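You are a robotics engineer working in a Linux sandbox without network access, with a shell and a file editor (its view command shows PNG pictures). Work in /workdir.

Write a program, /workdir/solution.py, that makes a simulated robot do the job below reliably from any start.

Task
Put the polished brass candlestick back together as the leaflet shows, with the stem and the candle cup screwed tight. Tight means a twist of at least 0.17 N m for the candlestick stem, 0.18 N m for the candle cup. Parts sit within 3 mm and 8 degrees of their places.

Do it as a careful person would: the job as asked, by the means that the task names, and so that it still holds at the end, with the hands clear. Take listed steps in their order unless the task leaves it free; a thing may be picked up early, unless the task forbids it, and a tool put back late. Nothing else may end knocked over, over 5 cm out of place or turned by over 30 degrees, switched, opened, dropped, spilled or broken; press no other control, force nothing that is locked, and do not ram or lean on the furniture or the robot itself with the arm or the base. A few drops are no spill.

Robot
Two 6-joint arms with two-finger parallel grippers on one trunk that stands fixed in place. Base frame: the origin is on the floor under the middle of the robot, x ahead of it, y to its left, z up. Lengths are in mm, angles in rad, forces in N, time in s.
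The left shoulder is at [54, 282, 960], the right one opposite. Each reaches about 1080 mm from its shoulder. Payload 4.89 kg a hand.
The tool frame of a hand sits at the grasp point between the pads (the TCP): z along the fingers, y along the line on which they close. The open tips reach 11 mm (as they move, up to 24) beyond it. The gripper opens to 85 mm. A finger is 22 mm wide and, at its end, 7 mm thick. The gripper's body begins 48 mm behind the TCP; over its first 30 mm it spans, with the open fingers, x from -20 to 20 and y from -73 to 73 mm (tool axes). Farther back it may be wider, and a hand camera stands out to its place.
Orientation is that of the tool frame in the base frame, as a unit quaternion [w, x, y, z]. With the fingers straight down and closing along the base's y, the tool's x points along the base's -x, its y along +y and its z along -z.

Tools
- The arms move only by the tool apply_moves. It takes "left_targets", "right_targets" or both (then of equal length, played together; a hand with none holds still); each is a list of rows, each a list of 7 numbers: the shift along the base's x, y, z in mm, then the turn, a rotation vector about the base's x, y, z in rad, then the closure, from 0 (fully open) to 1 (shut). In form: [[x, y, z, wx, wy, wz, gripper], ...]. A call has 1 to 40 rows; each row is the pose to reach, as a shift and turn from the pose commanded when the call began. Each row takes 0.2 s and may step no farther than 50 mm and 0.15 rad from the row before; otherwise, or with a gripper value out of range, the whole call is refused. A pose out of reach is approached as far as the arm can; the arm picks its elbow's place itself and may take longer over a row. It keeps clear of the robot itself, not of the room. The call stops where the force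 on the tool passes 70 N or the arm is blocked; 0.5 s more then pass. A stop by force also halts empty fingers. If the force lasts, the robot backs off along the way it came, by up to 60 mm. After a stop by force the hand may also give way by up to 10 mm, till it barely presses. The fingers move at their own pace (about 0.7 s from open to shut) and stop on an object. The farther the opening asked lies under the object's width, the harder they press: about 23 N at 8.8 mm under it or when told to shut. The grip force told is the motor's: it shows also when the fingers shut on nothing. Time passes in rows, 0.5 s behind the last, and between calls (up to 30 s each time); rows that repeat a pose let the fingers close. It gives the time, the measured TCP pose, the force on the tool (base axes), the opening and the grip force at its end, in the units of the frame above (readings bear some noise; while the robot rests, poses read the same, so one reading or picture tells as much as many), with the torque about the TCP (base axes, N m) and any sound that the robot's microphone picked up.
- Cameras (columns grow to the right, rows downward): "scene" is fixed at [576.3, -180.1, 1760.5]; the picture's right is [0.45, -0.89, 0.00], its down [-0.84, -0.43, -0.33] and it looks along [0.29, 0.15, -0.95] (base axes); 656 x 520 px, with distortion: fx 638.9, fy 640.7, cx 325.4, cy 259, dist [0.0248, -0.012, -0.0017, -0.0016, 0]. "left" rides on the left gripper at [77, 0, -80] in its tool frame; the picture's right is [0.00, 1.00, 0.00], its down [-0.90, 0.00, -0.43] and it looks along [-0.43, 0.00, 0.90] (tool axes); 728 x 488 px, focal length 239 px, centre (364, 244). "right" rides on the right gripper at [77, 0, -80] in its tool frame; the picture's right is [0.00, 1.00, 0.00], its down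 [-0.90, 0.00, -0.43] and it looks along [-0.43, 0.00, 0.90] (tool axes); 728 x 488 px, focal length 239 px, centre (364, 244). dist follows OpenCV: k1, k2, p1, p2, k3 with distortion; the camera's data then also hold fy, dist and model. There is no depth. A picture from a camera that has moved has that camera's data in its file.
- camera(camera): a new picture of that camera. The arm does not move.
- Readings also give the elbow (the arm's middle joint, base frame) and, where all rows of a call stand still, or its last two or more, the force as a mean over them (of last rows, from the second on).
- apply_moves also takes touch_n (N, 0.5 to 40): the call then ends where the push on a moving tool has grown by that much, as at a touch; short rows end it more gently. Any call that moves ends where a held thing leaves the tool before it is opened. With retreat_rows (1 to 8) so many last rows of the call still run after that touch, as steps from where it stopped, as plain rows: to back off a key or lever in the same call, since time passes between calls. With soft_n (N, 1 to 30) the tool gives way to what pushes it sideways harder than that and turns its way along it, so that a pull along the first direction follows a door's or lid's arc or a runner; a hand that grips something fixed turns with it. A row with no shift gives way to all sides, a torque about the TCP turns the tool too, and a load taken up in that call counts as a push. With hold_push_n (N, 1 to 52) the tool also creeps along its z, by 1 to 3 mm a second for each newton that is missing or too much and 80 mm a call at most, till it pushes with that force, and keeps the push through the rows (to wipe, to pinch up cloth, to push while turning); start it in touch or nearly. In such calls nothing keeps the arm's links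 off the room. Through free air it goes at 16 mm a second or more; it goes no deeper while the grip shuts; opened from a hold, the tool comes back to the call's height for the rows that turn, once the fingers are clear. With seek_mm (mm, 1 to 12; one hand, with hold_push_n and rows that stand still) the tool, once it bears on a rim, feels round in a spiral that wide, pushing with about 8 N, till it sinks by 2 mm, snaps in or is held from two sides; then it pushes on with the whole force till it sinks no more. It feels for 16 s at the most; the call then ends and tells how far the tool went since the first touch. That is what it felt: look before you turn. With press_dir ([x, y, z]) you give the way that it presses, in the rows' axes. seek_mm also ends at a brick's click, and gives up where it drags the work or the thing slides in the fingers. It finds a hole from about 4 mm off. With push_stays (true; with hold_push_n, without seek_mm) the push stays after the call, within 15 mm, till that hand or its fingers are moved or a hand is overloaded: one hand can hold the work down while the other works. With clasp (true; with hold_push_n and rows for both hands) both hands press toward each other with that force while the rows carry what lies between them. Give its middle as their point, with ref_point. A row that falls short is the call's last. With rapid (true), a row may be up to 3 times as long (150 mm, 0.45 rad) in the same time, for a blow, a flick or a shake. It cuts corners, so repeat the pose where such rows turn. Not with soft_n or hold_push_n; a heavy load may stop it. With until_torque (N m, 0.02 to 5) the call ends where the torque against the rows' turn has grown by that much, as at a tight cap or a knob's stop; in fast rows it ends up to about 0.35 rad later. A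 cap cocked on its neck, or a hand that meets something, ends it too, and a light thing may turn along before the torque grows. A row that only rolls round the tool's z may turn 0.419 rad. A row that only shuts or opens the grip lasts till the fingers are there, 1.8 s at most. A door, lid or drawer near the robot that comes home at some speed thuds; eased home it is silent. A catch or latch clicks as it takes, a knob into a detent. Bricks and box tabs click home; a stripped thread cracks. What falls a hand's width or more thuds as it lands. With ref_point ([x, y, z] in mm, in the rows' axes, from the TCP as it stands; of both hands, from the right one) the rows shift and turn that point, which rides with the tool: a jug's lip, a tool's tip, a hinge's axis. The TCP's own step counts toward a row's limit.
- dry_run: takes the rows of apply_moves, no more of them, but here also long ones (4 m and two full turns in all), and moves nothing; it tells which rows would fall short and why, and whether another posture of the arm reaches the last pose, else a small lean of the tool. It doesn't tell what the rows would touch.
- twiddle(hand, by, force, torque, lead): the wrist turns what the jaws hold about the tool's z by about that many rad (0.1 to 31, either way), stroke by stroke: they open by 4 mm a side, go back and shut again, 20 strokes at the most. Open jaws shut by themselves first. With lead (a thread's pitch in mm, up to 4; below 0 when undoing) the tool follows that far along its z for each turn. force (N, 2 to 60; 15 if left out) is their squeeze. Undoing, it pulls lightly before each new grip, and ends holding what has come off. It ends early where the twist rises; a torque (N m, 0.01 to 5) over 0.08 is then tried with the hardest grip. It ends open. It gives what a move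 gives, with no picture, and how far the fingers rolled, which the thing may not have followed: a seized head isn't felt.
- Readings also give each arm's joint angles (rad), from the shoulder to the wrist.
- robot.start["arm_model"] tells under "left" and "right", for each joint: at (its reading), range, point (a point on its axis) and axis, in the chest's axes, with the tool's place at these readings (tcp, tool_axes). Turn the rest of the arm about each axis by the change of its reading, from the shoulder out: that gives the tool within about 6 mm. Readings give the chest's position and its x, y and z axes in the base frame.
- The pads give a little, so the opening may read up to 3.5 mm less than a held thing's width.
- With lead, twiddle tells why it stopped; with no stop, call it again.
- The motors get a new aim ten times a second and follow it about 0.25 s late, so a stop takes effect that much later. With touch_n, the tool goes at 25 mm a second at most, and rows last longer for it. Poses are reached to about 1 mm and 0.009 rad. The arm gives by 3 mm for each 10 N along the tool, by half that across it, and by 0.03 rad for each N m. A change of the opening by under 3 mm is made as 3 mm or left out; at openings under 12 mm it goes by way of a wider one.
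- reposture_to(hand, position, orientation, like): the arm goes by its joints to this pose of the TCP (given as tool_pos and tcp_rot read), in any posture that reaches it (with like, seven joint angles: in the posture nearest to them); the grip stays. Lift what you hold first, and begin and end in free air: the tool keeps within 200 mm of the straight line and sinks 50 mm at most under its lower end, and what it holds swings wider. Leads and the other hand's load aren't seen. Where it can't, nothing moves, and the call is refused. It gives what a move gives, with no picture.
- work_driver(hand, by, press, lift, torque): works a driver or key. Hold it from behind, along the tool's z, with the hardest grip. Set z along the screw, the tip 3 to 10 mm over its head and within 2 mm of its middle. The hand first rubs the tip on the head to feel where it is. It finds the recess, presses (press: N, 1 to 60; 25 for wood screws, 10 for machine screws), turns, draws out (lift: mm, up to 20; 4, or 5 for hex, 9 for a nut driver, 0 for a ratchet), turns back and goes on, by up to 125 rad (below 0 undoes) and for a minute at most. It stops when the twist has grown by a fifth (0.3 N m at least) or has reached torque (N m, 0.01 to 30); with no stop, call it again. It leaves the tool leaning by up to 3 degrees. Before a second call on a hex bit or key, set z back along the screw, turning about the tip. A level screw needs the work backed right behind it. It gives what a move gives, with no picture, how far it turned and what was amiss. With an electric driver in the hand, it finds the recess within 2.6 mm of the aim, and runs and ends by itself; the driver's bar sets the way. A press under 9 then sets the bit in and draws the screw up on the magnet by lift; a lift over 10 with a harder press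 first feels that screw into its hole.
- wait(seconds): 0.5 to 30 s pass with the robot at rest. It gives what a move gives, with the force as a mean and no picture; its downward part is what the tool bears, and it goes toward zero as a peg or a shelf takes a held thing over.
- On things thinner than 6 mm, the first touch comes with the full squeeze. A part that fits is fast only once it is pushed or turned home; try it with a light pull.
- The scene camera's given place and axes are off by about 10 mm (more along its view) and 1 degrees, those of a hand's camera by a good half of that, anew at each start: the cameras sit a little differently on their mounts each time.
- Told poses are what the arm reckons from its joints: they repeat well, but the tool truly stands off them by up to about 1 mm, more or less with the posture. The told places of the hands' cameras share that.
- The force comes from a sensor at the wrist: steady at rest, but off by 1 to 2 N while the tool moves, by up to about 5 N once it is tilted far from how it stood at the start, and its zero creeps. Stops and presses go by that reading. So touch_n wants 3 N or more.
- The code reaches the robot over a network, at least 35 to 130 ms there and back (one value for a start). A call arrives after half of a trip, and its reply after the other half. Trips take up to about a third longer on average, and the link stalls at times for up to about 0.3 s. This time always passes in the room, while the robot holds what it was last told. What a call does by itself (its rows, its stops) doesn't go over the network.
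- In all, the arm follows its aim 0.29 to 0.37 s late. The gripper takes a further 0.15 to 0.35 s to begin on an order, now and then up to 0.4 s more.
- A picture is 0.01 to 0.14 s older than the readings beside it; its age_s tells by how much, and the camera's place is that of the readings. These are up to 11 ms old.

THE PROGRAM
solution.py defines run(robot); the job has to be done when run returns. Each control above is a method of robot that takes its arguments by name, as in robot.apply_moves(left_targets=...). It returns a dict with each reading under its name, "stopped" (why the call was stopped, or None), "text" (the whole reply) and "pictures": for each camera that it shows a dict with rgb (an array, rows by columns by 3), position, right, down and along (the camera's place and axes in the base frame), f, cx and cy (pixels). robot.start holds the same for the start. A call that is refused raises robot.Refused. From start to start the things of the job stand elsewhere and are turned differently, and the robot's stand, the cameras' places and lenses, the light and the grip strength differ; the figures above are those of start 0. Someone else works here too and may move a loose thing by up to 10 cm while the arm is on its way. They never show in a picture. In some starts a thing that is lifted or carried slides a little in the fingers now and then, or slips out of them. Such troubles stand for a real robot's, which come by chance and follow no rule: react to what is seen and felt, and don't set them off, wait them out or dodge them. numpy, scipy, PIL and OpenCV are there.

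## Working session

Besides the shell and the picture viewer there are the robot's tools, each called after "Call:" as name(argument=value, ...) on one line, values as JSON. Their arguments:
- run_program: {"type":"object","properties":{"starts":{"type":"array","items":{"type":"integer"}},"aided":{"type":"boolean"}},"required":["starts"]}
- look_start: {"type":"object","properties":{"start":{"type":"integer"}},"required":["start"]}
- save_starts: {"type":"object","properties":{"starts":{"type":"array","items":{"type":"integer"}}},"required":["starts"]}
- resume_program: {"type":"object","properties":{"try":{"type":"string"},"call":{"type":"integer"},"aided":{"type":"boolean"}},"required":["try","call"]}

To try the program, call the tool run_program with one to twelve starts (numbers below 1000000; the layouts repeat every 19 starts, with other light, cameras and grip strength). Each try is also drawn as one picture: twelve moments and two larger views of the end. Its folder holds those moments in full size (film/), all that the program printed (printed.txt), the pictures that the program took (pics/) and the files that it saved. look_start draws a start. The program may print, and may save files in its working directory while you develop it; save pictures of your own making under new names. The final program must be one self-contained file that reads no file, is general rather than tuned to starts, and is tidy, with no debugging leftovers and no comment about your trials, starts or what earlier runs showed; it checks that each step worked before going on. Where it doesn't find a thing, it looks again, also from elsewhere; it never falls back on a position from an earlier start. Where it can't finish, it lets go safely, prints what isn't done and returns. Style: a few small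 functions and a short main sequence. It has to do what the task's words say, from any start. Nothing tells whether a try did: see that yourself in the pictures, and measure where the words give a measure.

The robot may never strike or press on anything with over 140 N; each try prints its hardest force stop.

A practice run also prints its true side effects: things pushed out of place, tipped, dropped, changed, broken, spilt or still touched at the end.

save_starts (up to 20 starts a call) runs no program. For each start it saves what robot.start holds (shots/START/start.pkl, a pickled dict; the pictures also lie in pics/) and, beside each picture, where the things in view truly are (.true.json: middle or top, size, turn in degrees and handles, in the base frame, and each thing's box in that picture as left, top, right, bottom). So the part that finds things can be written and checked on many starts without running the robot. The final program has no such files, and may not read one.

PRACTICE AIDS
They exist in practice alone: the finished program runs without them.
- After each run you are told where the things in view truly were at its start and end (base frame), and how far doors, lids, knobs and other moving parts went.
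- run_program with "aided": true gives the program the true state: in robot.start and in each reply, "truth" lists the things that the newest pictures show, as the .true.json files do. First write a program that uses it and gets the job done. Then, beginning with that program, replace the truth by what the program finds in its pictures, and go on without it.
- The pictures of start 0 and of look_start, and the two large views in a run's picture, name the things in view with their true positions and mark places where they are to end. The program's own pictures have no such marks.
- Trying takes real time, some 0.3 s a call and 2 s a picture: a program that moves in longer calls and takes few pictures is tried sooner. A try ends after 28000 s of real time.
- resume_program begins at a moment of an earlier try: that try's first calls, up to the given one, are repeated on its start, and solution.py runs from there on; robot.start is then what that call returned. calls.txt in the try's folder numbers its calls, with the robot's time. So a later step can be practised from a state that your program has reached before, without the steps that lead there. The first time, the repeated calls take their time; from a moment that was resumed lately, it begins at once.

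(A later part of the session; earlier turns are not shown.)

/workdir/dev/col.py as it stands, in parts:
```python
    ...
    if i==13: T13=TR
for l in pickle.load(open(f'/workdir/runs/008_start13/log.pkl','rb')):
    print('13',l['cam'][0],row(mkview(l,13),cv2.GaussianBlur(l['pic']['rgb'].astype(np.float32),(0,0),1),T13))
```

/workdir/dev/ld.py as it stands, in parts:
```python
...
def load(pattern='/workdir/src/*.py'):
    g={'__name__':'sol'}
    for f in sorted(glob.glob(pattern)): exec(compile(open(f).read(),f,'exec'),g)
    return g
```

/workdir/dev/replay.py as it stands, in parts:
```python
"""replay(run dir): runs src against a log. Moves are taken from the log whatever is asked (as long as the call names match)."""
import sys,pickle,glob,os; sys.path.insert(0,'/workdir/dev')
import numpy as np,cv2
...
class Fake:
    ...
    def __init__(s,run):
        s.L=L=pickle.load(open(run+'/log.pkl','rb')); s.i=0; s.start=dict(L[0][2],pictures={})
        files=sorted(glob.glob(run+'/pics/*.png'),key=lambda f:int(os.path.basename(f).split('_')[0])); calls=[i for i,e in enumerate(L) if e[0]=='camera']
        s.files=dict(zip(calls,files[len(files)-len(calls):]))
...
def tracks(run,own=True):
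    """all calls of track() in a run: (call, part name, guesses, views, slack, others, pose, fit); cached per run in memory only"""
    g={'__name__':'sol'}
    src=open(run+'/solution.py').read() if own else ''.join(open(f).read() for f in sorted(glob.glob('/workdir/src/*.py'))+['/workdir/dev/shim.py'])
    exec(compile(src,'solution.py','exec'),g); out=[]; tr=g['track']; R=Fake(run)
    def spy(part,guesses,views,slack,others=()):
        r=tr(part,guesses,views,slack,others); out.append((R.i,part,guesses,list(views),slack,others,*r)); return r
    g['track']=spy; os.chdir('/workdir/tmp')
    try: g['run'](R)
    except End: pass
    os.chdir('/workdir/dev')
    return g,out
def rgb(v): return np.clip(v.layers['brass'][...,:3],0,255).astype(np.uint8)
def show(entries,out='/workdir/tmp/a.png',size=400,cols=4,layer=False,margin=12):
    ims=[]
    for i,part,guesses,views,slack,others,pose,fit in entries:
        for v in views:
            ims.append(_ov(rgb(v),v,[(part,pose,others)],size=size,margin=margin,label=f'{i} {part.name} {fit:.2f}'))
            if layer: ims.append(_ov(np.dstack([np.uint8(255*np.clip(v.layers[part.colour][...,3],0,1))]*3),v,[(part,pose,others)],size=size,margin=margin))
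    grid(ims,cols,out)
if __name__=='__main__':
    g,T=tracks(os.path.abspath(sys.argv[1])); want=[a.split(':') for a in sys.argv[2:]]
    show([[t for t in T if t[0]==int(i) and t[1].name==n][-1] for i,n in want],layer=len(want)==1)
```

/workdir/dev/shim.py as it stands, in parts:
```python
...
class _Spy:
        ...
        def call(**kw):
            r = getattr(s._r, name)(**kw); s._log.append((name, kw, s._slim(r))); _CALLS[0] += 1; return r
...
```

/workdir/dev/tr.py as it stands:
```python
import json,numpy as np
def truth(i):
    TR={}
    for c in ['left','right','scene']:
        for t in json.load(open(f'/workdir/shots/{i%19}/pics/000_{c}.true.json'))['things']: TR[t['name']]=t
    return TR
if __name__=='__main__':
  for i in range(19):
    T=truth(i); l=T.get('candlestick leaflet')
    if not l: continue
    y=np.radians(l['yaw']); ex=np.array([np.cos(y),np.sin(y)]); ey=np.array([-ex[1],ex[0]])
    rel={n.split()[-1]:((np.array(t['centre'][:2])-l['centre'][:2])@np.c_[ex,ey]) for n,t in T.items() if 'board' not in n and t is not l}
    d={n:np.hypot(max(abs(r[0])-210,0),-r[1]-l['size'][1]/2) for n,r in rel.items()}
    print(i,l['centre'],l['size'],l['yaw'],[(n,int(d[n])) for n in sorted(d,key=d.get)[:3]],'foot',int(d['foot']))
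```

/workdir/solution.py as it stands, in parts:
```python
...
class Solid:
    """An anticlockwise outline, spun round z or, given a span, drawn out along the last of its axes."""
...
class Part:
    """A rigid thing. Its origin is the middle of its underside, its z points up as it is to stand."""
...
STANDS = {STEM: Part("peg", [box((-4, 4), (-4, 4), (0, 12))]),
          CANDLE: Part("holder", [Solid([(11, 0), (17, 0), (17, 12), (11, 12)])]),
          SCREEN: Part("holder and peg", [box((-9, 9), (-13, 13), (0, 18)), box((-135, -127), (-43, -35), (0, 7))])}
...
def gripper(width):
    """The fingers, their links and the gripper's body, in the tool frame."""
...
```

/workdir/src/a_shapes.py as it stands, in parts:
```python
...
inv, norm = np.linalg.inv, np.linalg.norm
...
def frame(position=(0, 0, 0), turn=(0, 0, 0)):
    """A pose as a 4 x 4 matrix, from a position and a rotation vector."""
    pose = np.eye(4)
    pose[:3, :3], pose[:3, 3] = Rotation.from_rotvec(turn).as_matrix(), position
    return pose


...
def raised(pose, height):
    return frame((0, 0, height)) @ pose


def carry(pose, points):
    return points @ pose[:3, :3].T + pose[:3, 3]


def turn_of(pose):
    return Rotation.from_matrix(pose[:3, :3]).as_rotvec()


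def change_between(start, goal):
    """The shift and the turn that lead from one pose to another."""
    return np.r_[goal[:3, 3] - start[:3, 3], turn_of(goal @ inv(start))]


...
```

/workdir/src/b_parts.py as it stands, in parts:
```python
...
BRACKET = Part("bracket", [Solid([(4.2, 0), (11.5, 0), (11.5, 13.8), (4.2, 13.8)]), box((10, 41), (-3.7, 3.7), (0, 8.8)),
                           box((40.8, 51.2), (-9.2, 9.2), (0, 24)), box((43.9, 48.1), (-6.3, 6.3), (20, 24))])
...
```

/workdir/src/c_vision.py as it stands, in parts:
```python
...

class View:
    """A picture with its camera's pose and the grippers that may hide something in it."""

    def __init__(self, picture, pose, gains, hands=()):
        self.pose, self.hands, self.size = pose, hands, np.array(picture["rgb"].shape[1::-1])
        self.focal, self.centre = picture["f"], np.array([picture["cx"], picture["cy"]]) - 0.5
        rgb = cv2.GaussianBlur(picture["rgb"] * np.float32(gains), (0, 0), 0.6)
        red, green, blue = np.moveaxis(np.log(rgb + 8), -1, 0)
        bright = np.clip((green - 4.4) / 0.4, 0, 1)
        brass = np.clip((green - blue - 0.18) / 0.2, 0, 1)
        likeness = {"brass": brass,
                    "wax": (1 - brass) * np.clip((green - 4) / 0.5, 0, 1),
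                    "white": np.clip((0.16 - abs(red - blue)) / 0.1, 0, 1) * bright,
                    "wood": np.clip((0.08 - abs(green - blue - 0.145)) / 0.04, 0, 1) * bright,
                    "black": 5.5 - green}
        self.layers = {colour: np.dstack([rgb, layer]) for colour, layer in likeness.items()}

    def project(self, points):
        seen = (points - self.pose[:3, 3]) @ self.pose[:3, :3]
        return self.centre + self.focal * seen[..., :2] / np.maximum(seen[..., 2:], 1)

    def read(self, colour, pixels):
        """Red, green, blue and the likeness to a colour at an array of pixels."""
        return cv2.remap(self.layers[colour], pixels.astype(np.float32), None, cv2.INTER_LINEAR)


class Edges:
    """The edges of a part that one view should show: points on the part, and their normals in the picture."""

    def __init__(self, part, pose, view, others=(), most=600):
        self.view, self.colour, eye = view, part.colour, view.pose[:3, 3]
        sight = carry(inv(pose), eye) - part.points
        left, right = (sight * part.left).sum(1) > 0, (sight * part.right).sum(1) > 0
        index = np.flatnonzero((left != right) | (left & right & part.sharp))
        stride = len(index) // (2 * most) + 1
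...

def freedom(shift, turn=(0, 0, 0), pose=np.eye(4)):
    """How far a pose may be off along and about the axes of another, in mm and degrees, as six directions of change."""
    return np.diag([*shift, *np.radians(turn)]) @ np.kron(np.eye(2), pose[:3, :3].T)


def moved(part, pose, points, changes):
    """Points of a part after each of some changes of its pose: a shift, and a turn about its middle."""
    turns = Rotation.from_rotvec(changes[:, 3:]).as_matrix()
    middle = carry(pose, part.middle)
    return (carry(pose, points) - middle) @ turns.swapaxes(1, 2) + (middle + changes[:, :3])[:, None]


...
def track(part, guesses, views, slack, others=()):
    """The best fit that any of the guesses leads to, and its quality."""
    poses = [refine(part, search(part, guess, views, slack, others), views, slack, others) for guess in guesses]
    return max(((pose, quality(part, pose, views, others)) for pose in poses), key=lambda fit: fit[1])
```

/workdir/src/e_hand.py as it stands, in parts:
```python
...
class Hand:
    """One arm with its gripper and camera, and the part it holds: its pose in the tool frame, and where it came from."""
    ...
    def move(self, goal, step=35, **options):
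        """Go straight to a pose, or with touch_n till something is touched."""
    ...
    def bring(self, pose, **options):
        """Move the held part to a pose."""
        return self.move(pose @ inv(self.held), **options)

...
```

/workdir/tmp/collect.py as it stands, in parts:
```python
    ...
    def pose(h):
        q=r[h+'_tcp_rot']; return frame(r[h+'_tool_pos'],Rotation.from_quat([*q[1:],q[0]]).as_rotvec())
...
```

View /workdir/tmp/a.png

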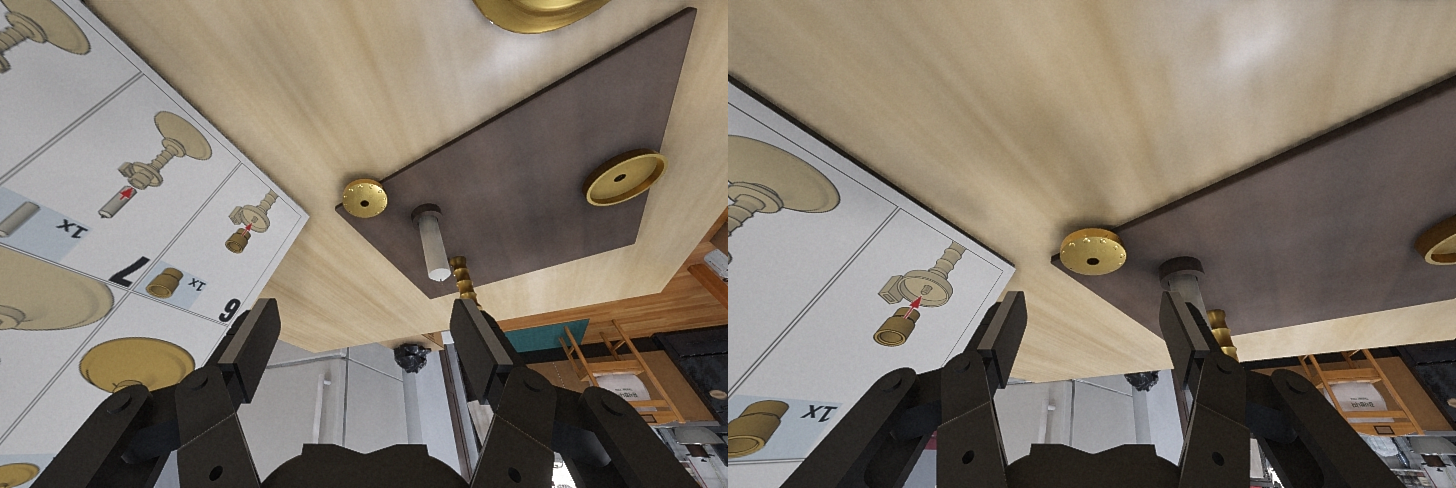

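```bash
cd /workdir && cp -r src src_014 && python - <<'E'
import re
p='src/c_vision.py'; s=open(p).read()
old=s[s.index('class View:'):s.index('class Edges:')]
new='''class View:
    """A picture with its camera's pose and the grippers that may hide something in it."""

    def __init__(self, picture, pose, gains, hands=()):
        self.pose, self.hands, self.size = pose, hands, np.array(picture["rgb"].shape[1::-1])
        self.focal, self.centre = picture["f"], np.array([picture["cx"], picture["cy"]]) - 0.5
        self.rgb, self.gains, self.colour, self.layer = picture["rgb"], np.float32(gains), None, None

    def project(self, points):
        seen = (points - self.pose[:3, 3]) @ self.pose[:3, :3]
        return self.centre + self.focal * seen[..., :2] / np.maximum(seen[..., 2:], 1)

    def read(self, colour, pixels):
        """Red, green, blue and the likeness to a colour at an array of pixels."""
        if colour != self.colour:
            rgb = cv2.GaussianBlur(self.rgb * self.gains, (0, 0), 0.6)
            self.colour, self.layer = colour, np.dstack([rgb, likeness_to(colour, rgb)])
        return cv2.remap(self.layer, pixels.astype(np.float32), None, cv2.INTER_LINEAR)


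'''
fn='''def likeness_to(colour, rgb):
    """How like a colour each pixel of a picture is."""
    red, green, blue = np.moveaxis(np.log(rgb + 8), -1, 0)
    bright = np.clip((green - 4.4) / 0.4, 0, 1)
    brass = np.clip((green - blue - 0.18) / 0.2, 0, 1)
    return {"brass": brass,
            "wax": (1 - brass) * np.clip((green - 4) / 0.5, 0, 1),
            "white": np.clip((0.16 - abs(red - blue)) / 0.1, 0, 1) * bright,
            "wood": np.clip((0.08 - abs(green - blue - 0.145)) / 0.04, 0, 1) * bright,
            "black": 5.5 - green}[colour]


'''
s=s.replace(old,fn+new)
open(p,'w').write(s)
p='dev/replay.py'; s=open(p).read()
s=s.replace("""    exec(compile(src,'solution.py','exec'),g); out=[]; tr=g['track']; R=Fake(run)
    def spy(part,guesses,views,slack,others=()):
        r=tr(part,guesses,views,slack,others); out.append((R.i,part,guesses,list(views),slack,others,*r)); return r
""","""    exec(compile(src,'solution.py','exec'),g); out=[]; tr=g['track']; R=Fake(run)
    if own and 'likeness_to' not in g:
        n={}; exec(''.join(open(f).read() for f in sorted(glob.glob('/workdir/src/*.py'))),n); g['View']=n['View']
    def spy(part,guesses,views,slack,*a,**k):
        r=tr(part,guesses,views,slack,*a,**k); vs=[copy.copy(v) for v in views]
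        for v in vs: v.layer=v.colour=None
        out.append((R.i,part,guesses,vs,slack,a[0] if a else k.get('others',()),*r)); return r
""").replace("import sys,pickle,glob,os;","import sys,pickle,glob,os,copy;")
s=s.replace("def rgb(v): return np.clip(v.layers['brass'][...,:3],0,255).astype(np.uint8)","def rgb(v): return np.clip(v.rgb*v.gains,0,255).astype(np.uint8)\ndef lay(v,c): v.read(c,np.zeros((1,1,2))); return v.layer[...,3]")
s=s.replace("v.layers[part.colour][...,3]","lay(v,part.colour)")
s+='''
'''
s=s.replace("if __name__=='__main__':\n    g,T=tracks(os.path.abspath(sys.argv[1]));","""def cached(run):
    \"\"\"track calls of a run, with parts by name and views rebuilt from the current source\"\"\"
    run=os.path.abspath(run); f=run+'/tracks.pkl'
    import viz
    P={p.name:p for p in [viz.FOOT,viz.COLLAR,viz.STEM,viz.BRACKET,viz.PAN,viz.CUP,viz.CANDLE,viz.SCREEN,viz.WRIST,*viz.STANDS.values()]}
    if not os.path.exists(f):
        g,T=tracks(run)
        def enc(p):
            if p.name=='gripper': return ('gripper',[w for w in range(86) if g['gripper'](w) is p][0])
            if p.name=='candlestick': return ('joined',[s.outline for s in p.solids])
            return ('name',p.name)
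        B=lambda bs:[(enc(p),T) for p,T in bs]
        pickle.dump([(i,enc(p),gs,[dict(vars(v),hands=B(v.hands)) for v in vs],sl,B(o),pose,fit) for i,p,gs,vs,sl,o,pose,fit in T],open(f,'wb'))
    J={}
    def dec(e):
        if e[0]=='gripper': return viz.gripper(e[1])
        if e[0]=='name': return P[e[1]]
        k=len(e[1])
        if k not in J: J[k]=viz.Part('candlestick',[viz.Solid(o) for o in e[1]])
        return J[k]
    B=lambda bs:[(dec(p),T) for p,T in bs]
    def V(d):
        v=viz.View.__new__(viz.View); v.__dict__.update(d,hands=B(d['hands'])); return v
    return [(i,dec(p),gs,[V(v) for v in vs],sl,B(o),pose,fit) for i,p,gs,vs,sl,o,pose,fit in pickle.load(open(f,'rb'))]
if __name__=='__main__':
    T=cached(sys.argv[1]);""")
open(p,'w').write(s)
E
cd dev && cat ld.py && time python replay.py ../runs/014_start4 204:bracket 221:screen 2>&1 | tail; ls -la ../runs/014_start4/tracks.pkl; df -h /workdir | tail -1
```

```text
import glob,sys
def load(pattern='/workdir/src/*.py'):
    g={'__name__':'sol'}
    for f in sorted(glob.glob(pattern)): exec(compile(open(f).read(),f,'exec'),g)
    return g
screen: the screen does not go on
screen: no grip fits the screen where it is
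screen: no grip fits the screen where it is
screen: no grip fits the screen where it is
screen: no grip fits the screen where it is
screen: no grip fits the screen where it is
screen: no grip fits the screen where it is
Stopped: the screen could not be put in its place. Not done: screen
-rw-r--r-- 1 agent agent 139025170 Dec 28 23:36 ../runs/014_start4/tracks.pkl
/dev/vda        252G  2.8G   79G   4% /
real	2m0.431s
user	1m57.448s
sys	0m1.402s
```

View /workdir/tmp/a.png

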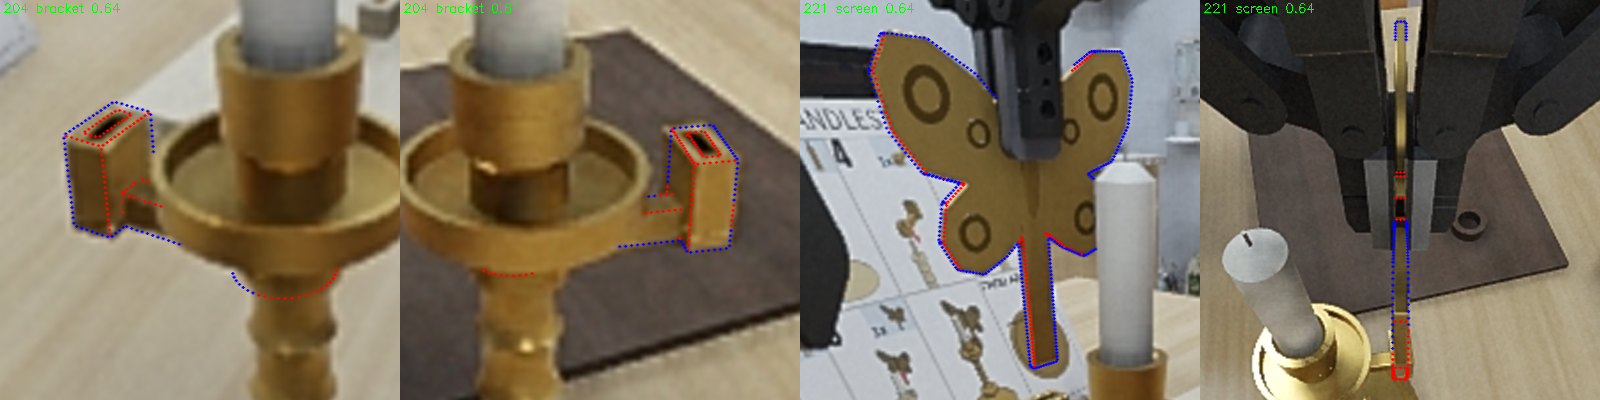

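```bash
cd /workdir && sed -n '220,226p' runs/014_start4/calls.txt | cut -c1-200; cat > solution.py <<'E'
def run(robot):
    s = robot.start
    print(s["right_tool_pos"], s["right_tcp_rot"], s["right_wrist_force"])
    r = robot.apply_moves(right_targets=[[0, 0, 0, 0, 0, 0, 1]] * 3, hold_push_n=8, seek_mm=3)
    print(r["text"][:900])
    r = robot.camera(camera="left")
    print([(t["name"], t["centre"], t["yaw"], t["tilt"]) for t in r["truth"] if any(k in t["name"] for k in ("screen", "foot"))])
E
(cd dev; for s in 17 3 0 9; do python -c "
import replay; replay.cached('../runs/014_start$s')" >/dev/null 2>&1; done) &
sleep 1
```

```text
220 634.0 s camera
221 634.1 s camera
222 636.3 s apply_moves
223 638.1 s apply_moves
224 639.9 s apply_moves
225 640.0 s camera
226 640.1 s camera
```

Call:
resume_program(try="014_start4", call=223, aided=true)

```text
start 4: the program ran to its end; ended at 656 s after 2 calls; force stops 0; side effects: cs screen is still touched; picture: runs/015_start4/film.png
truly, at the start (base frame, mm): candlestick foot middle [809.0, -100.0, 771.0], turned -55.0 degrees; lotus collar middle [948.0, 46.0, 754.0], turned 11.0 degrees; screen bracket middle [763.0, -400.0, 760.0], turned 177.0 degrees; drip pan middle [723.0, 147.0, 753.0], turned 163.0 degrees; altar candle middle [901.0, 105.0, 790.0], turned -85.0 degrees; butterfly screen middle [853.0, -445.0, 804.0], turned -94.0 degrees; candlestick stem middle [891.0, 214.0, 799.0], turned -85.0 degrees; candle cup middle [863.0, -538.0, 765.0], turned 25.0 degrees; first candlestick board middle [835.0, 169.0, 750.0], turned -85.0 degrees; second candlestick board middle [796.0, -441.0, 753.0], turned -94.0 degrees
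truly, at the end (base frame, mm): candlestick foot middle [760.0, -67.0, 771.0], turned -59.0 degrees; lotus collar middle [760.0, -67.0, 786.0], turned -20.0 degrees; screen bracket middle [779.0, -68.0, 879.0], turned -92.0 degrees; drip pan middle [760.0, -67.0, 886.0], turned 154.0 degrees; altar candle middle [760.0, -66.0, 942.0], turned -86.0 degrees; butterfly screen middle [803.0, -69.0, 946.0], turned -99.0 degrees; candlestick stem middle [760.0, -67.0, 843.0], turned -97.0 degrees; candle cup middle [760.0, -67.0, 902.0], turned -58.0 degrees; first candlestick board middle [835.0, 169.0, 750.0], turned -85.0 degrees; candlestick leaflet middle [1118.0, -167.0, 873.0], turned -89.0 degrees; second candlestick board middle [796.0, -441.0, 753.0], turned -94.0 degrees
[805.0, -68.6, 992.0] [0.007, -0.647, 0.763, 0.005] [1.0, 0.1, 1.3]
time_s: 655.5
left_tool_pos: [682.2, 44.8, 980.1]
left_tcp_rot: [0.266, 0.441, 0.846, -0.139]
left_wrist_force: [0.4, -0.4, -0.9]
left_mean force: [0.47, -0.31, -1.02]
left_moment: [0.01, 0.02, -0.01]
left_grip_width: 85.2
left_finger_force: 0.0
left_joint angles: [0.223, 0.417, 0.0, 1.738, 2.632, 1.175, -0.641]
left_elbow: [226.1, 375.0, 1348.9]
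right_tool_pos: [802.8, -69.1, 989.4]
right_tcp_rot: [0.008, -0.647, 0.762, -0.002]
right_wrist_force: [1.8, -2.5, 7.4]
right_mean force: [0.23, -0.12, 6.56]
right_moment: [-0.16, -0.01, 0.06]
right_grip_width: 3.3
right_finger_force: 17.8
right_joint angles: [0.276, 0.834, 0.0, 0.777, 1.627, 1.567, -1.131]
right_elbow: [360.9, -327.1, 1245.2]
right joints allow a turn about the tool's z of: [4.189, -1.92]
the right tool went since the first touch: [-2.3, -0.6, -2.5]
chest position: [-0.2, 0.1, 960.1]
chest axes: [[1.0, 0.0, 0.0002], [0.0, 1.0, 
[('candlestick foot', [760.0, -67.0, 771.0], -59.0, 0), ('screen bracket', [779.0, -68.0, 879.0], -92.0, 0), ('butterfly screen', [803.0, -69.0, 946.0], -99.0, 2)]
```

```bash
cd /workdir && python - <<'E'
p='src/c_vision.py'; s=open(p).read()
old=s[s.index('def freedom('):s.index('def moved(')]
new='''def freedom(shift, turn=(0, 0, 0), pose=np.eye(4), lever=(0, 0, 0)):
    """How far a pose may be off along and about the axes of another, in mm and degrees, as six directions of change.

    The lever leads from the point that the part turns about to its middle."""
    slack = np.diag([*shift, *np.radians(turn)]) @ np.kron(np.eye(2), pose[:3, :3].T)
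    slack[:, :3] += np.cross(slack[:, 3:], lever)
    return slack


'''
s=s.replace(old,new); open(p,'w').write(s)
E
sleep 420; ls runs/014_start*/tracks.pkl
cat > dev/sock.py <<'E'
import sys; sys.path.insert(0,'/workdir/dev')
from replay import *
from viz import *
import viz
for st in sys.argv[1:]:
    T=cached(f'../runs/{st}'); L=pickle.load(open(f'../runs/{st}/log.pkl','rb'))
    def truth(i,name):
        for j in range(i,0,-1):
            for t in L[j][2].get('truth') or []:
                if name in t['name']: return t
    print('==',st); n=0
    for k,(i,part,gs,views,sl,others,pose,fit) in enumerate(T):
        if (part.name=='bracket' and len(views)==2 and any(p.name=='candle' and P[2,3]>880 for p,P in others) and len(gs)==1) or (part.name=='screen' and len(gs)>5 and n<7):
            foot=[t for t in T[:k] if t[1].name=='candlestick'][-1][6]
            oth=[(p,P) for p,P in others if p.name!='bracket']+([(part,pose)] if part.name=='screen' else [])
            if part.name=='bracket': g=gs[0]; n=0
            n+=1
            b,f=track(BRACKET,[g],views,freedom((.3,.3,.3),(.5,.5,8),lever=g[:3,:3]@BRACKET.middle),oth)
            g=foot@frame((0,0,127),(0,0,np.arctan2(b[1,0],b[0,0])))
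            s=carry(inv(foot)@b,np.array([46,0,24]))
            print(i,part.name,'yaw %.1f'%np.degrees(np.arctan2(b[1,0],b[0,0])),'true',truth(i,'bracket')['yaw']+90,'socket',s.round(2),'bearing %.1f'%np.degrees(np.arctan2(s[1],s[0])),'q %.2f'%f, ('tab '+str(carry(inv(b),pose[:3,3]).round(2)-(46,0,24))) if part.name=='screen' else '')
E
cd dev && python sock.py 014_start4 014_start17 014_start3 014_start0 014_start9
```

```text
runs/014_start0/tracks.pkl
runs/014_start17/tracks.pkl
runs/014_start3/tracks.pkl
runs/014_start4/tracks.pkl
runs/014_start9/tracks.pkl
== 014_start4
204 bracket yaw -3.0 true -2.0 socket [ 45.39  -2.43 150.97] bearing -3.1 q 0.65 
218 screen yaw -3.1 true -2.0 socket [ 45.53  -2.12 150.67] bearing -2.7 q 0.61 tab [-0.67 -2.06 45.71]
221 screen yaw -2.5 true -2.0 socket [ 45.41  -2.06 151.07] bearing -2.6 q 0.63 tab [-0.82  0.25 15.03]
226 screen yaw -3.0 true -2.0 socket [ 45.57  -2.2  150.53] bearing -2.8 q 0.61 tab [-0.43 -0.89 25.4 ]
229 screen yaw -3.0 true -2.0 socket [ 45.7   -2.22 150.48] bearing -2.8 q 0.63 tab [-0.77 -0.43 15.86]
234 screen yaw -2.5 true -2.0 socket [ 45.31  -1.96 150.67] bearing -2.5 q 0.62 tab [ 0.26 -0.8  25.19]
237 screen yaw -2.7 true -2.0 socket [ 45.45  -2.   150.42] bearing -2.5 q 0.63 tab [-0.32 -0.77 16.22]
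== 014_start17
204 bracket yaw -3.9 true -4.0 socket [ 45.93  -3.16 150.42] bearing -3.9 q 0.64 
218 screen yaw -3.6 true -4.0 socket [ 45.5   -2.84 150.55] bearing -3.6 q 0.66 tab [-0.37 -0.99 44.55]
221 screen yaw -3.8 true -4.0 socket [ 45.33  -2.63 150.91] bearing -3.3 q 0.65 tab [ 0.17  0.47 14.91]
226 screen yaw -3.4 true -4.0 socket [ 45.38  -2.71 150.85] bearing -3.4 q 0.64 tab [-0.35 -0.5  24.67]
229 screen yaw -3.4 true -4.0 socket [ 45.3   -2.53 150.97] bearing -3.2 q 0.66 tab [ 0.05  0.51 14.89]
234 screen yaw -3.5 true -4.0 socket [ 45.42  -2.68 150.92] bearing -3.4 q 0.64 tab [ 0.15 -0.29 24.45]
237 screen yaw -3.3 true -4.0 socket [ 45.43  -2.71 150.84] bearing -3.4 q 0.64 tab [ 0.11 -0.22 15.19]
== 014_start3
290 bracket yaw -0.8 true 0.0 socket [ 45.71  -0.77 151.44] bearing -1.0 q 0.58 
304 screen yaw -0.5 true 0.0 socket [ 45.64  -0.46 151.49] bearing -0.6 q 0.49 tab [ 0.    0.61 45.17]
307 screen yaw 0.1 true 0.0 socket [ 4.551e+01 -5.000e-02  1.507e+02] bearing -0.1 q 0.49 tab [ 0.19 -1.22 15.31]
312 screen yaw -0.4 true 0.0 socket [ 45.56  -0.18 150.74] bearing -0.2 q 0.49 tab [-0.4  -0.62 25.66]
315 screen yaw -0.0 true 0.0 socket [ 4.558e+01 -1.500e-01  1.508e+02] bearing -0.2 q 0.50 tab [ 1.    0.14 16.27]
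320 screen yaw -0.2 true 0.0 socket [ 45.47  -0.17 150.78] bearing -0.2 q 0.49 tab [ 0.21 -0.58 26.11]
323 screen yaw 0.1 true 0.0 socket [ 4.5630e+01 -8.0000e-02  1.5079e+02] bearing -0.1 q 0.49 tab [-0.04 -0.61 15.05]
== 014_start0
250 bracket yaw -1.9 true -1.0 socket [ 45.59  -1.47 150.64] bearing -1.9 q 0.66 
260 bracket yaw -6.2 true -1.0 socket [ 45.09  -1.65 150.6 ] bearing -2.1 q 0.65 
274 screen yaw -1.8 true -1.0 socket [ 45.62  -1.58 149.83] bearing -2.0 q 0.56 tab [ 1.98  0.3  45.19]
277 screen yaw -1.8 true -1.0 socket [ 45.51  -1.33 150.54] bearing -1.7 q 0.57 tab [ 0.53 -0.37 15.22]
282 screen yaw -1.8 true -1.0 socket [ 45.52  -1.39 150.62] bearing -1.7 q 0.55 tab [-0.46 -0.09 24.67]
285 screen yaw -1.7 true -1.0 socket [ 45.38  -1.36 150.67] bearing -1.7 q 0.58 tab [-6.300e-01 -1.000e-02  1.511e+01]
290 screen yaw -1.9 true -1.0 socket [ 45.53  -1.47 150.5 ] bearing -1.8 q 0.56 tab [-0.43  0.25 24.98]
293 screen yaw -1.8 true -1.0 socket [ 45.37  -1.4  150.64] bearing -1.8 q 0.58 tab [-0.67 -0.29 15.09]
== 014_start9
204 bracket yaw 0.1 true 0.0 socket [ 4.5470e+01 -1.0000e-02  1.5146e+02] bearing -0.0 q 0.63 
218 screen yaw -0.0 true 0.0 socket [ 46.14  -0.29 150.11] bearing -0.4 q 0.51 tab [-1.510e+00  1.000e-02  4.628e+01]
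221 screen yaw -0.5 true 0.0 socket [4.5490e+01 3.0000e-02 1.5073e+02] bearing 0.0 q 0.52 tab [-0.24  0.9  15.36]
```

```bash
cd /workdir && python - <<'E'
import json,sys,pickle,numpy as np
sys.path.insert(0,'dev')
from tr import truth
T=truth(0)
for n,t in T.items(): print({k:v for k,v in t.items() if k not in('box','boxes')})
for s in (0,9,10,15):
    L=pickle.load(open(f'runs/014_start{s}/log.pkl','rb')); D={}
    for e in L:
        for t in e[2].get('truth') or []: D[t['name']]=t
    f=np.array(D['candlestick stem']['centre'])
    for n in ('candlestick foot','screen bracket','butterfly screen'): print(s,n,np.array(D[n]['centre'])-f,D[n]['yaw']+90,D[n]['size'],D[n].get('foot_top_z'))
E
```

```text
{'name': 'candlestick foot', 'centre': [803.0, -89.0, 771.0], 'size': [124.0, 124.0, 62.0], 'yaw': 121.0, 'tilt': 0, 'foot_top_z': [740.0, 802.0]}
{'name': 'lotus collar', 'centre': [847.0, 82.0, 754.0], 'size': [46.0, 44.0, 12.0], 'yaw': -129.0, 'tilt': 0, 'foot_top_z': [748.0, 760.0]}
{'name': 'screen bracket', 'centre': [835.0, -313.0, 760.0], 'size': [23.0, 63.0, 24.0], 'yaw': 86.0, 'tilt': 0, 'foot_top_z': [748.0, 772.0]}
{'name': 'drip pan', 'centre': [731.0, 163.0, 751.0], 'size': [58.0, 57.0, 11.0], 'yaw': 161.0, 'tilt': 13, 'foot_top_z': [737.0, 765.0]}
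{'name': 'altar candle', 'centre': [945.0, 135.0, 790.0], 'size': [20.0, 20.0, 85.0], 'yaw': -87.0, 'tilt': 0, 'foot_top_z': [748.0, 833.0]}
{'name': 'butterfly screen', 'centre': [898.0, -349.0, 804.0], 'size': [106.0, 4.0, 113.0], 'yaw': -88.0, 'tilt': 4, 'foot_top_z': [748.0, 861.0]}
{'name': 'candlestick stem', 'centre': [940.0, 245.0, 799.0], 'size': [24.0, 24.0, 102.0], 'yaw': -87.0, 'tilt': 0, 'foot_top_z': [748.0, 850.0]}
{'name': 'candle cup', 'centre': [815.0, -477.0, 765.0], 'size': [31.0, 31.0, 34.0], 'yaw': 30.0, 'tilt': 0, 'foot_top_z': [748.0, 782.0]}
{'name': 'second candlestick board', 'centre': [842.0, -351.0, 753.0], 'size': [270.0, 285.0, 26.0], 'yaw': -88.0, 'tilt': 0, 'foot_top_z': [740.0, 766.0]}
{'name': 'first candlestick board', 'centre': [882.0, 202.0, 750.0], 'size': [270.0, 285.0, 20.0], 'yaw': -87.0, 'tilt': 0, 'foot_top_z': [740.0, 760.0]}
0 candlestick foot [  0.   0. -72.] 210.0 [124.0, 124.0, 62.0] [740.0, 802.0]
0 screen bracket [20.  0. 36.] -1.0 [23.0, 63.0, 24.0] [867.0, 891.0]
0 butterfly screen [46. -1. 84.] -5.0 [106.0, 4.0, 113.0] [871.0, 984.0]
9 candlestick foot [  0.   0. -72.] 95.0 [124.0, 124.0, 62.0] [740.0, 802.0]
9 screen bracket [19.  0. 36.] 0.0 [23.0, 63.0, 24.0] [867.0, 891.0]
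9 butterfly screen [45.  0. 84.] -3.0 [106.0, 4.0, 113.0] [871.0, 984.0]
10 candlestick foot [  0.   0. -72.] 242.0 [124.0, 124.0, 62.0] [740.0, 802.0]
10 screen bracket [19.  1. 36.] 5.0 [23.0, 63.0, 24.0] [867.0, 891.0]
10 butterfly screen [45.  4. 84.] 3.0 [106.0, 4.0, 113.0] [871.0, 984.0]
15 candlestick foot [  0.   0. -72.] 11.0 [124.0, 124.0, 62.0] [740.0, 802.0]
15 screen bracket [20.  1. 36.] 2.0 [23.0, 63.0, 24.0] [867.0, 891.0]
15 butterfly screen [45.  2. 84.] -1.0 [106.0, 4.0, 113.0] [871.0, 984.0]
```

```bash
cd /workdir && cat src/a_shapes.py src/b_parts.py src/c_vision.py src/d_find.py src/e_hand.py > solution.py && cat >> solution.py <<'E'
def dbg(*a): pass
def run(robot):
    h = Hand(robot, "right"); h.opening = 0
    tab = h.pose @ frame((0, 0, 103.0))
    h.held = inv(h.pose) @ tab
    base = frame(tab[:3, 3], (0, 0, np.radians(6.5))) @ frame(turn=turn_of(tab))
    def rel(): return change_between(base, h.pose @ h.held).round(2)[:3].tolist()
    def truth():
        r = robot.camera(camera="left"); return [(t["centre"], t["yaw"], t["tilt"]) for t in r["truth"] if "screen" in t["name"]]
    h.move(raised(h.pose, 10))
    for dx, dy in [(0, 0), (0, 0), (1.2, 0), (-1.2, 0), (0, 1.2), (0, -1.2), (1.2, 1.2), (-1.2, -1.2), (0.6, -0.6)]:
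        h.bring(frame((dx, dy, 4)) @ base, step=10)
        h.bring(frame((dx, dy, -23)) @ base, step=2, touch_n=5)
        a = rel(); t0 = None
        if a[2] > -15:
            t0 = robot.wait(seconds=0.5)["time_s"]
            r = robot.apply_moves(right_targets=[[0, 0, 0, 0, 0, 0, 1]] * 3, hold_push_n=6, seek_mm=2.5); h.read(r)
            print((dx, dy), "stuck", a, "seek", rel(), "t %.1f" % (r["time_s"] - t0), r["right_wrist_force"], r["stopped"], truth())
        else:
            print((dx, dy), "in", a, h.force)
        if (dx, dy) == (0, 0) and rel()[2] < -15:
            base = frame((*rel()[:2], 0)) @ base
        h.move(raised(h.pose, 12 - rel()[2]), step=5)
E

```

```text
(no output)
```

Call:
resume_program(try="014_start4", call=223, aided=true)

```text
start 4: the program ran to its end; ended at 781 s after 46 calls; force stops 0; side effects: cs screen is still touched; picture: runs/016_start4/film.png
truly, at the start (base frame, mm): candlestick foot middle [809.0, -100.0, 771.0], turned -55.0 degrees; lotus collar middle [948.0, 46.0, 754.0], turned 11.0 degrees; screen bracket middle [763.0, -400.0, 760.0], turned 177.0 degrees; drip pan middle [723.0, 147.0, 753.0], turned 163.0 degrees; altar candle middle [901.0, 105.0, 790.0], turned -85.0 degrees; butterfly screen middle [853.0, -445.0, 804.0], turned -94.0 degrees; candlestick stem middle [891.0, 214.0, 799.0], turned -85.0 degrees; candle cup middle [863.0, -538.0, 765.0], turned 25.0 degrees; first candlestick board middle [835.0, 169.0, 750.0], turned -85.0 degrees; second candlestick board middle [796.0, -441.0, 753.0], turned -94.0 degrees
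truly, at the end (base frame, mm): candlestick foot middle [760.0, -66.0, 771.0], turned -59.0 degrees; lotus collar middle [760.0, -66.0, 786.0], turned -20.0 degrees; screen bracket middle [779.0, -67.0, 879.0], turned -92.0 degrees; drip pan middle [761.0, -66.0, 886.0], turned 155.0 degrees; altar candle middle [760.0, -66.0, 942.0], turned -86.0 degrees; butterfly screen middle [804.0, -69.0, 959.0], turned -93.0 degrees; candlestick stem middle [760.0, -66.0, 843.0], turned -97.0 degrees; candle cup middle [760.0, -66.0, 902.0], turned -58.0 degrees; first candlestick board middle [835.0, 169.0, 750.0], turned -85.0 degrees; candlestick leaflet middle [1118.0, -167.0, 873.0], turned -89.0 degrees
(0, 0) in [0.25, 0.08, -19.1] [0.4, 0.5, 0.7]
(0, 0) in [-0.04, -0.05, -19.0] [0.1, -0.4, 0.2]
(1.2, 0) stuck [1.39, 0.79, 0.9] seek [0.13, 0.87, -20.31] t 19.4 [-0.5, -1.4, 4.9] None [([779.0, -67.0, 879.0], -92.0, 0), ([805.0, -67.0, 928.0], -93.0, 1)]
(-1.2, 0) stuck [-1.65, -0.55, -0.2] seek [-0.35, 2.36, -20.3] t 6.0 [-0.5, 0.1, 0.1] stopped in row 3 (right hand): it sank and bears again, or is held from two sides; the commanded pose is now the measured one [([779.0, -67.0, 879.0], -92.0, 0), ([805.0, -67.0, 928.0], -93.0, 2)]
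(0, 1.2) in [-0.16, 1.53, -20.2] [0.9, 0.7, 0.7]
(0, -1.2) stuck [0.84, -0.67, -0.6] seek [-0.95, 0.05, -1.8] t 17.4 [-0.5, -1.9, 5.3] None [([779.0, -67.0, 879.0], -92.0, 0), ([804.0, -69.0, 947.0], -94.0, 2)]
(1.2, 1.2) stuck [1.38, 0.8, -1.3] seek [0.01, 1.21, -21.79] t 8.3 [0.3, 0.4, 1.2] stopped in row 3 (right hand): it sank and bears again, or is held from two sides; the commanded pose is now the measured one [([779.0, -67.0, 879.0], -92.0, 0), ([805.0, -68.0, 928.0], -93.0, 1)]
(-1.2, -1.2) stuck [-0.81, -1.11, -2.0] seek [0.08, 2.02, -21.98] t 8.7 [-0.6, 0.2, 0.2] stopped in row 3 (right hand): it sank and bears again, or is held from two sides; the commanded pose is now the measured one [([779.0, -67.0, 879.0], -92.0, 0), ([806.0, -67.0, 927.0], -93.0, 1)]
(0.6, -0.6) stuck [0.55, -0.27, -2.29] seek [-1.63, -1.0, -3.61] t 17.3 [1.1, -0.7, 6.4] None [([779.0, -67.0, 879.0], -92.0, 0), ([804.0, -69.0, 947.0], -93.0, 2)]
```

```bash
cd /workdir && grep -n -A9 "plan bracket" runs/014_start15/dbg.txt | cut -c1-160 | head -42; grep -A8 "plan bracket" runs/014_start0/dbg.txt | cut -c1-160; ls runs/014_start15/pics | grep png | sed -n '45,58p' | tr '\n' ' '; ls runs/014_start0/pics | grep png | sed -n '42,52p' | tr '\n' ' '
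```

```text
53:101 plan bracket right 36.59 7.40 31.40 <735.2 -484.8 776.5 y-145 t15.0>
54-105  look bracket <760.8 -465.8 747.9 y-144 t0.3> 0.62 0.62 ERR[-0.3 -0.4 -0.0] t0 y216
55-107  look bracket <761.0 -465.9 747.8 y-144 t0.1> 0.65 0.66 ERR[-0.0 -0.6 -0.2] t0 y216
56-110  at grip [-0.29 -0.03 -0.19 0.11 -0 -0.29] [-0.1, -0.8, -1.0]
57-111  width 18.40 [0.0, -0.8, -1.4]
58-111 TROUBLE the fingers did not close on the bracket
59-135  find foot [0.63 0.27 0.25 0.14 0.63] <734.1 -98.6 740.1 y0 t0.0> 0.63 ERR[0.1 -0.6 0.1] t0 y4
60-135  find screen [0.63 0.22 0.19 0.17 0.16] <839.5 -474.2 748.1 y-7 t5.3> 0.60 ERR[1.3 -1.5 -0.0] t4 y-8
61-135  find screen [0.19 0.2 0.2 0.16 0.2] <788.8 297.1 749.3 y167 t90.0> 0.19 ERR[-98.9 781.7 -54.7] t4 y-8
62-135  find pan [0.67 0.26 0.17 0.29 0.15] <714.2 297.9 744.5 y0 t13.2> 0.59 ERR[1.2 -0.8 -3.2] t17 y186
--
67:135 plan bracket right 71.98 23 47 <761.3 -466.5 774.6 y-99 t0.0>
68-137  look bracket <761.3 -465.9 747.6 y-144 t0.6> 0.54 0.54 ERR[0.2 -0.5 -0.3] t0 y216
69-139  look bracket <761.2 -466.3 747.6 y-144 t1.1> 0.60 0.63 ERR[0.1 -0.6 -0.3] t0 y216
70-142  at grip [0.08 -0.07 0.75 0.27 -0.07 -0.14] [0.0, 0.2, 0.2]
71-143  width 22.40 [-0.4, 0.3, 0.7]
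72-149   stack <733.6 -98.2 740.5 y0 t0.0> 0.64 ERR[-0.4 -0.2 0.5] t0 y4
73-149   load bracket <734.4 -97.3 939.7 y6 t6.8> 0.55 [0.07 0.92 0.62 -2.76 6.4 2.19] ERR[1.3 -7.8 0.4] t5 y27
74-152   stack <733.5 -98.4 740.2 y0 t0.0> 0.64 ERR[-0.5 -0.4 0.2] t0 y4
75-152   load bracket <732.2 -99.3 910.0 y5 t6.9> 0.57 [-1.45 -0.5 0.77 -1.71 6.32 0.78] ERR[1.2 -7.2 -2.4] t3 y25
76-153   at entry [0.4 -0.32 -0.3 0.27 0 -0.14]
--
111:219 plan bracket right 20.58 7.40 31.40 <744.4 -489.3 774.6 y-127 t0.0>
112-221  look bracket <759.6 -468.8 747.8 y-127 t0.3> 0.62 0.62 ERR[-0.2 -0.7 -0.1] t0 y234
113-223  look bracket <760.1 -468.4 747.4 y-127 t0.2> 0.64 0.63 ERR[0.1 -0.2 -0.5] t0 y234
114-226  at grip [-0.09 0.34 -0.07 -0.07 -0 0.16] [-0.6, 0.0, 0.6]
115-227  width 8.00 [-0.6, 0.1, 0.4]
116-233   stack <733.3 -98.4 740.3 y0 t0.0> 0.63 ERR[-0.7 -0.4 0.3] t0 y4
117-233   load bracket <732.8 -98.4 940.1 y3 t1.6> 0.62 [-0.7 0.24 0.8 0.4 1.34 -0.87] ERR[-0.1 -0.4 -0.5] t0 y4
118-236   stack <733.2 -98.4 740.4 y0 t0.0> 0.63 ERR[-0.8 -0.4 0.4] t0 y4
119-236   load bracket <733.9 -98.4 909.5 y4 t1.2> 0.61 [0.04 0.26 -0.48 1.15 -0.17 0.21] ERR[-0.4 -1.1 -0.3] t2 y5
120-237   at entry [0.04 -0.5 0.75 -0.15 -0.04 0.16]
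 93 plan bracket right 68.01 23 47 <850.5 -313.1 775.3 y-19 t15.0>
 96  look bracket <855.0 -314.9 746.9 y176 t0.4> 0.69 0.69 ERR[0.3 -0.4 -0.9] t0 y176
 98  look bracket <855.3 -315.0 747.2 y176 t0.3> 0.71 0.71 ERR[0.4 -0.4 -0.9] t0 y176
101  at grip [0.22 0.52 0.08 0.02 0 0.2] [0.4, 0.6, 0.1]
102  width 21.20 [0.0, 0.1, 0.2]
103    stop right stopped in row 5 (right hand): the held thing left the tool; the commanded pose is now the [850 -314 806] [0.8, 0.7, 0.0]
103 TROUBLE the right hand stopped in row 5 (right hand): the held thing left the tool; the commanded pose is now the measured one
116   stack <768.6 -54.9 739.1 y0 t0.0> 0.67 ERR[0.6 0.1 -0.9] t0 y210
116   seen bracket <769.0 -54.5 875.3 y3 t3.8> 0.21 [0.58 0.49 9.41 -0.27 -3.77 -0.95] ERR[-48.1 262.6 128.6] t0 y183
--
138 plan bracket right 67.23 23 47 <851.1 -314.5 775.4 y-12 t15.0>
140  look bracket <855.8 -315.5 747.0 y-177 t0.5> 0.67 0.67 ERR[-0.0 -0.4 -1.0] t0 y183
142  look bracket <855.9 -315.5 747.2 y-177 t0.5> 0.71 0.71 ERR[0.0 -0.4 -0.9] t0 y183
145  at grip [0.05 0.3 0.21 -0.09 0.15 0.01] [0.5, 0.6, 0.0]
146  width 21.20 [0.6, 0.4, 0.4]
153   stack <768.3 -54.6 739.7 y0 t0.0> 0.66 ERR[0.3 0.4 -0.3] t0 y210
153   load bracket <767.4 -54.1 938.8 y10 t7.4> 0.56 [-0.48 0.7 0.5 2.51 6.68 5.64] ERR[0.3 -0.2 -0.6] t7 y12
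156   stack <768.2 -54.6 739.9 y0 t0.0> 0.67 ERR[0.2 0.4 -0.1] t0 y210
156   load bracket <769.6 -54.5 908.9 y6 t1.5> 0.65 [0.24 -0.5 0.09 -1.12 -0.77 1.89] ERR[1.1 -0.3 0.2] t1 y6
158_right.png 160_right.png 162_right.png 165_right.png 167_right.png 170_right.png 177_left.png 178_right.png 180_left.png 181_right.png 185_left.png 186_right.png 188_left.png 189_right.png 157_right.png 159_right.png 161_right.png 163_right.png 166_right.png 168_right.png 171_right.png 179_left.png 180_right.png 182_left.png 183_right.png 
```

```bash
cd /workdir && cat > dev/picof.py <<'E'
"""picof.py RUN:call[:x0,y0,x1,y1] ... -> tmp/a.png"""
import sys,glob,os,pickle,cv2,numpy as np
def picfile(run,call):
    L=pickle.load(open(run+'/log.pkl','rb'))
    files=sorted(glob.glob(run+'/pics/*.png'),key=lambda f:int(os.path.basename(f).split('_')[0])); calls=[i for i,e in enumerate(L) if e[0]=='camera']
    return dict(zip(calls,files[len(files)-len(calls):]))[call]
if __name__=='__main__':
    ims=[]
    for a in sys.argv[1:]:
        r,c,*b=a.split(':'); im=cv2.imread(picfile('/workdir/runs/'+r,int(c)))
        if b: x0,y0,x1,y1=map(int,b[0].split(',')); im=im[y0:y1,x0:x1]
        im=cv2.resize(im,None,fx=400/im.shape[0],fy=400/im.shape[0],interpolation=cv2.INTER_CUBIC); cv2.putText(im,a,(3,12),0,.42,(0,255,0),1); ims.append(im)
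    rows=[];cur=[]
    for im in ims:
        if sum(i.shape[1] for i in cur)+im.shape[1]>1800: rows.append(cur);cur=[]
        cur.append(im)
    rows.append(cur); rows=[np.hstack(r) for r in rows]; W=max(r.shape[1] for r in rows)
    cv2.imwrite('/workdir/tmp/a.png',np.vstack([np.pad(r,((0,0),(0,W-r.shape[1]),(0,0))) for r in rows]))
E
python dev/picof.py 014_start15:110:234,130,494,390 014_start15:142:234,130,494,390 014_start0:101:234,130,494,390 014_start15:226:234,130,494,390
```

```text
(no output)
```

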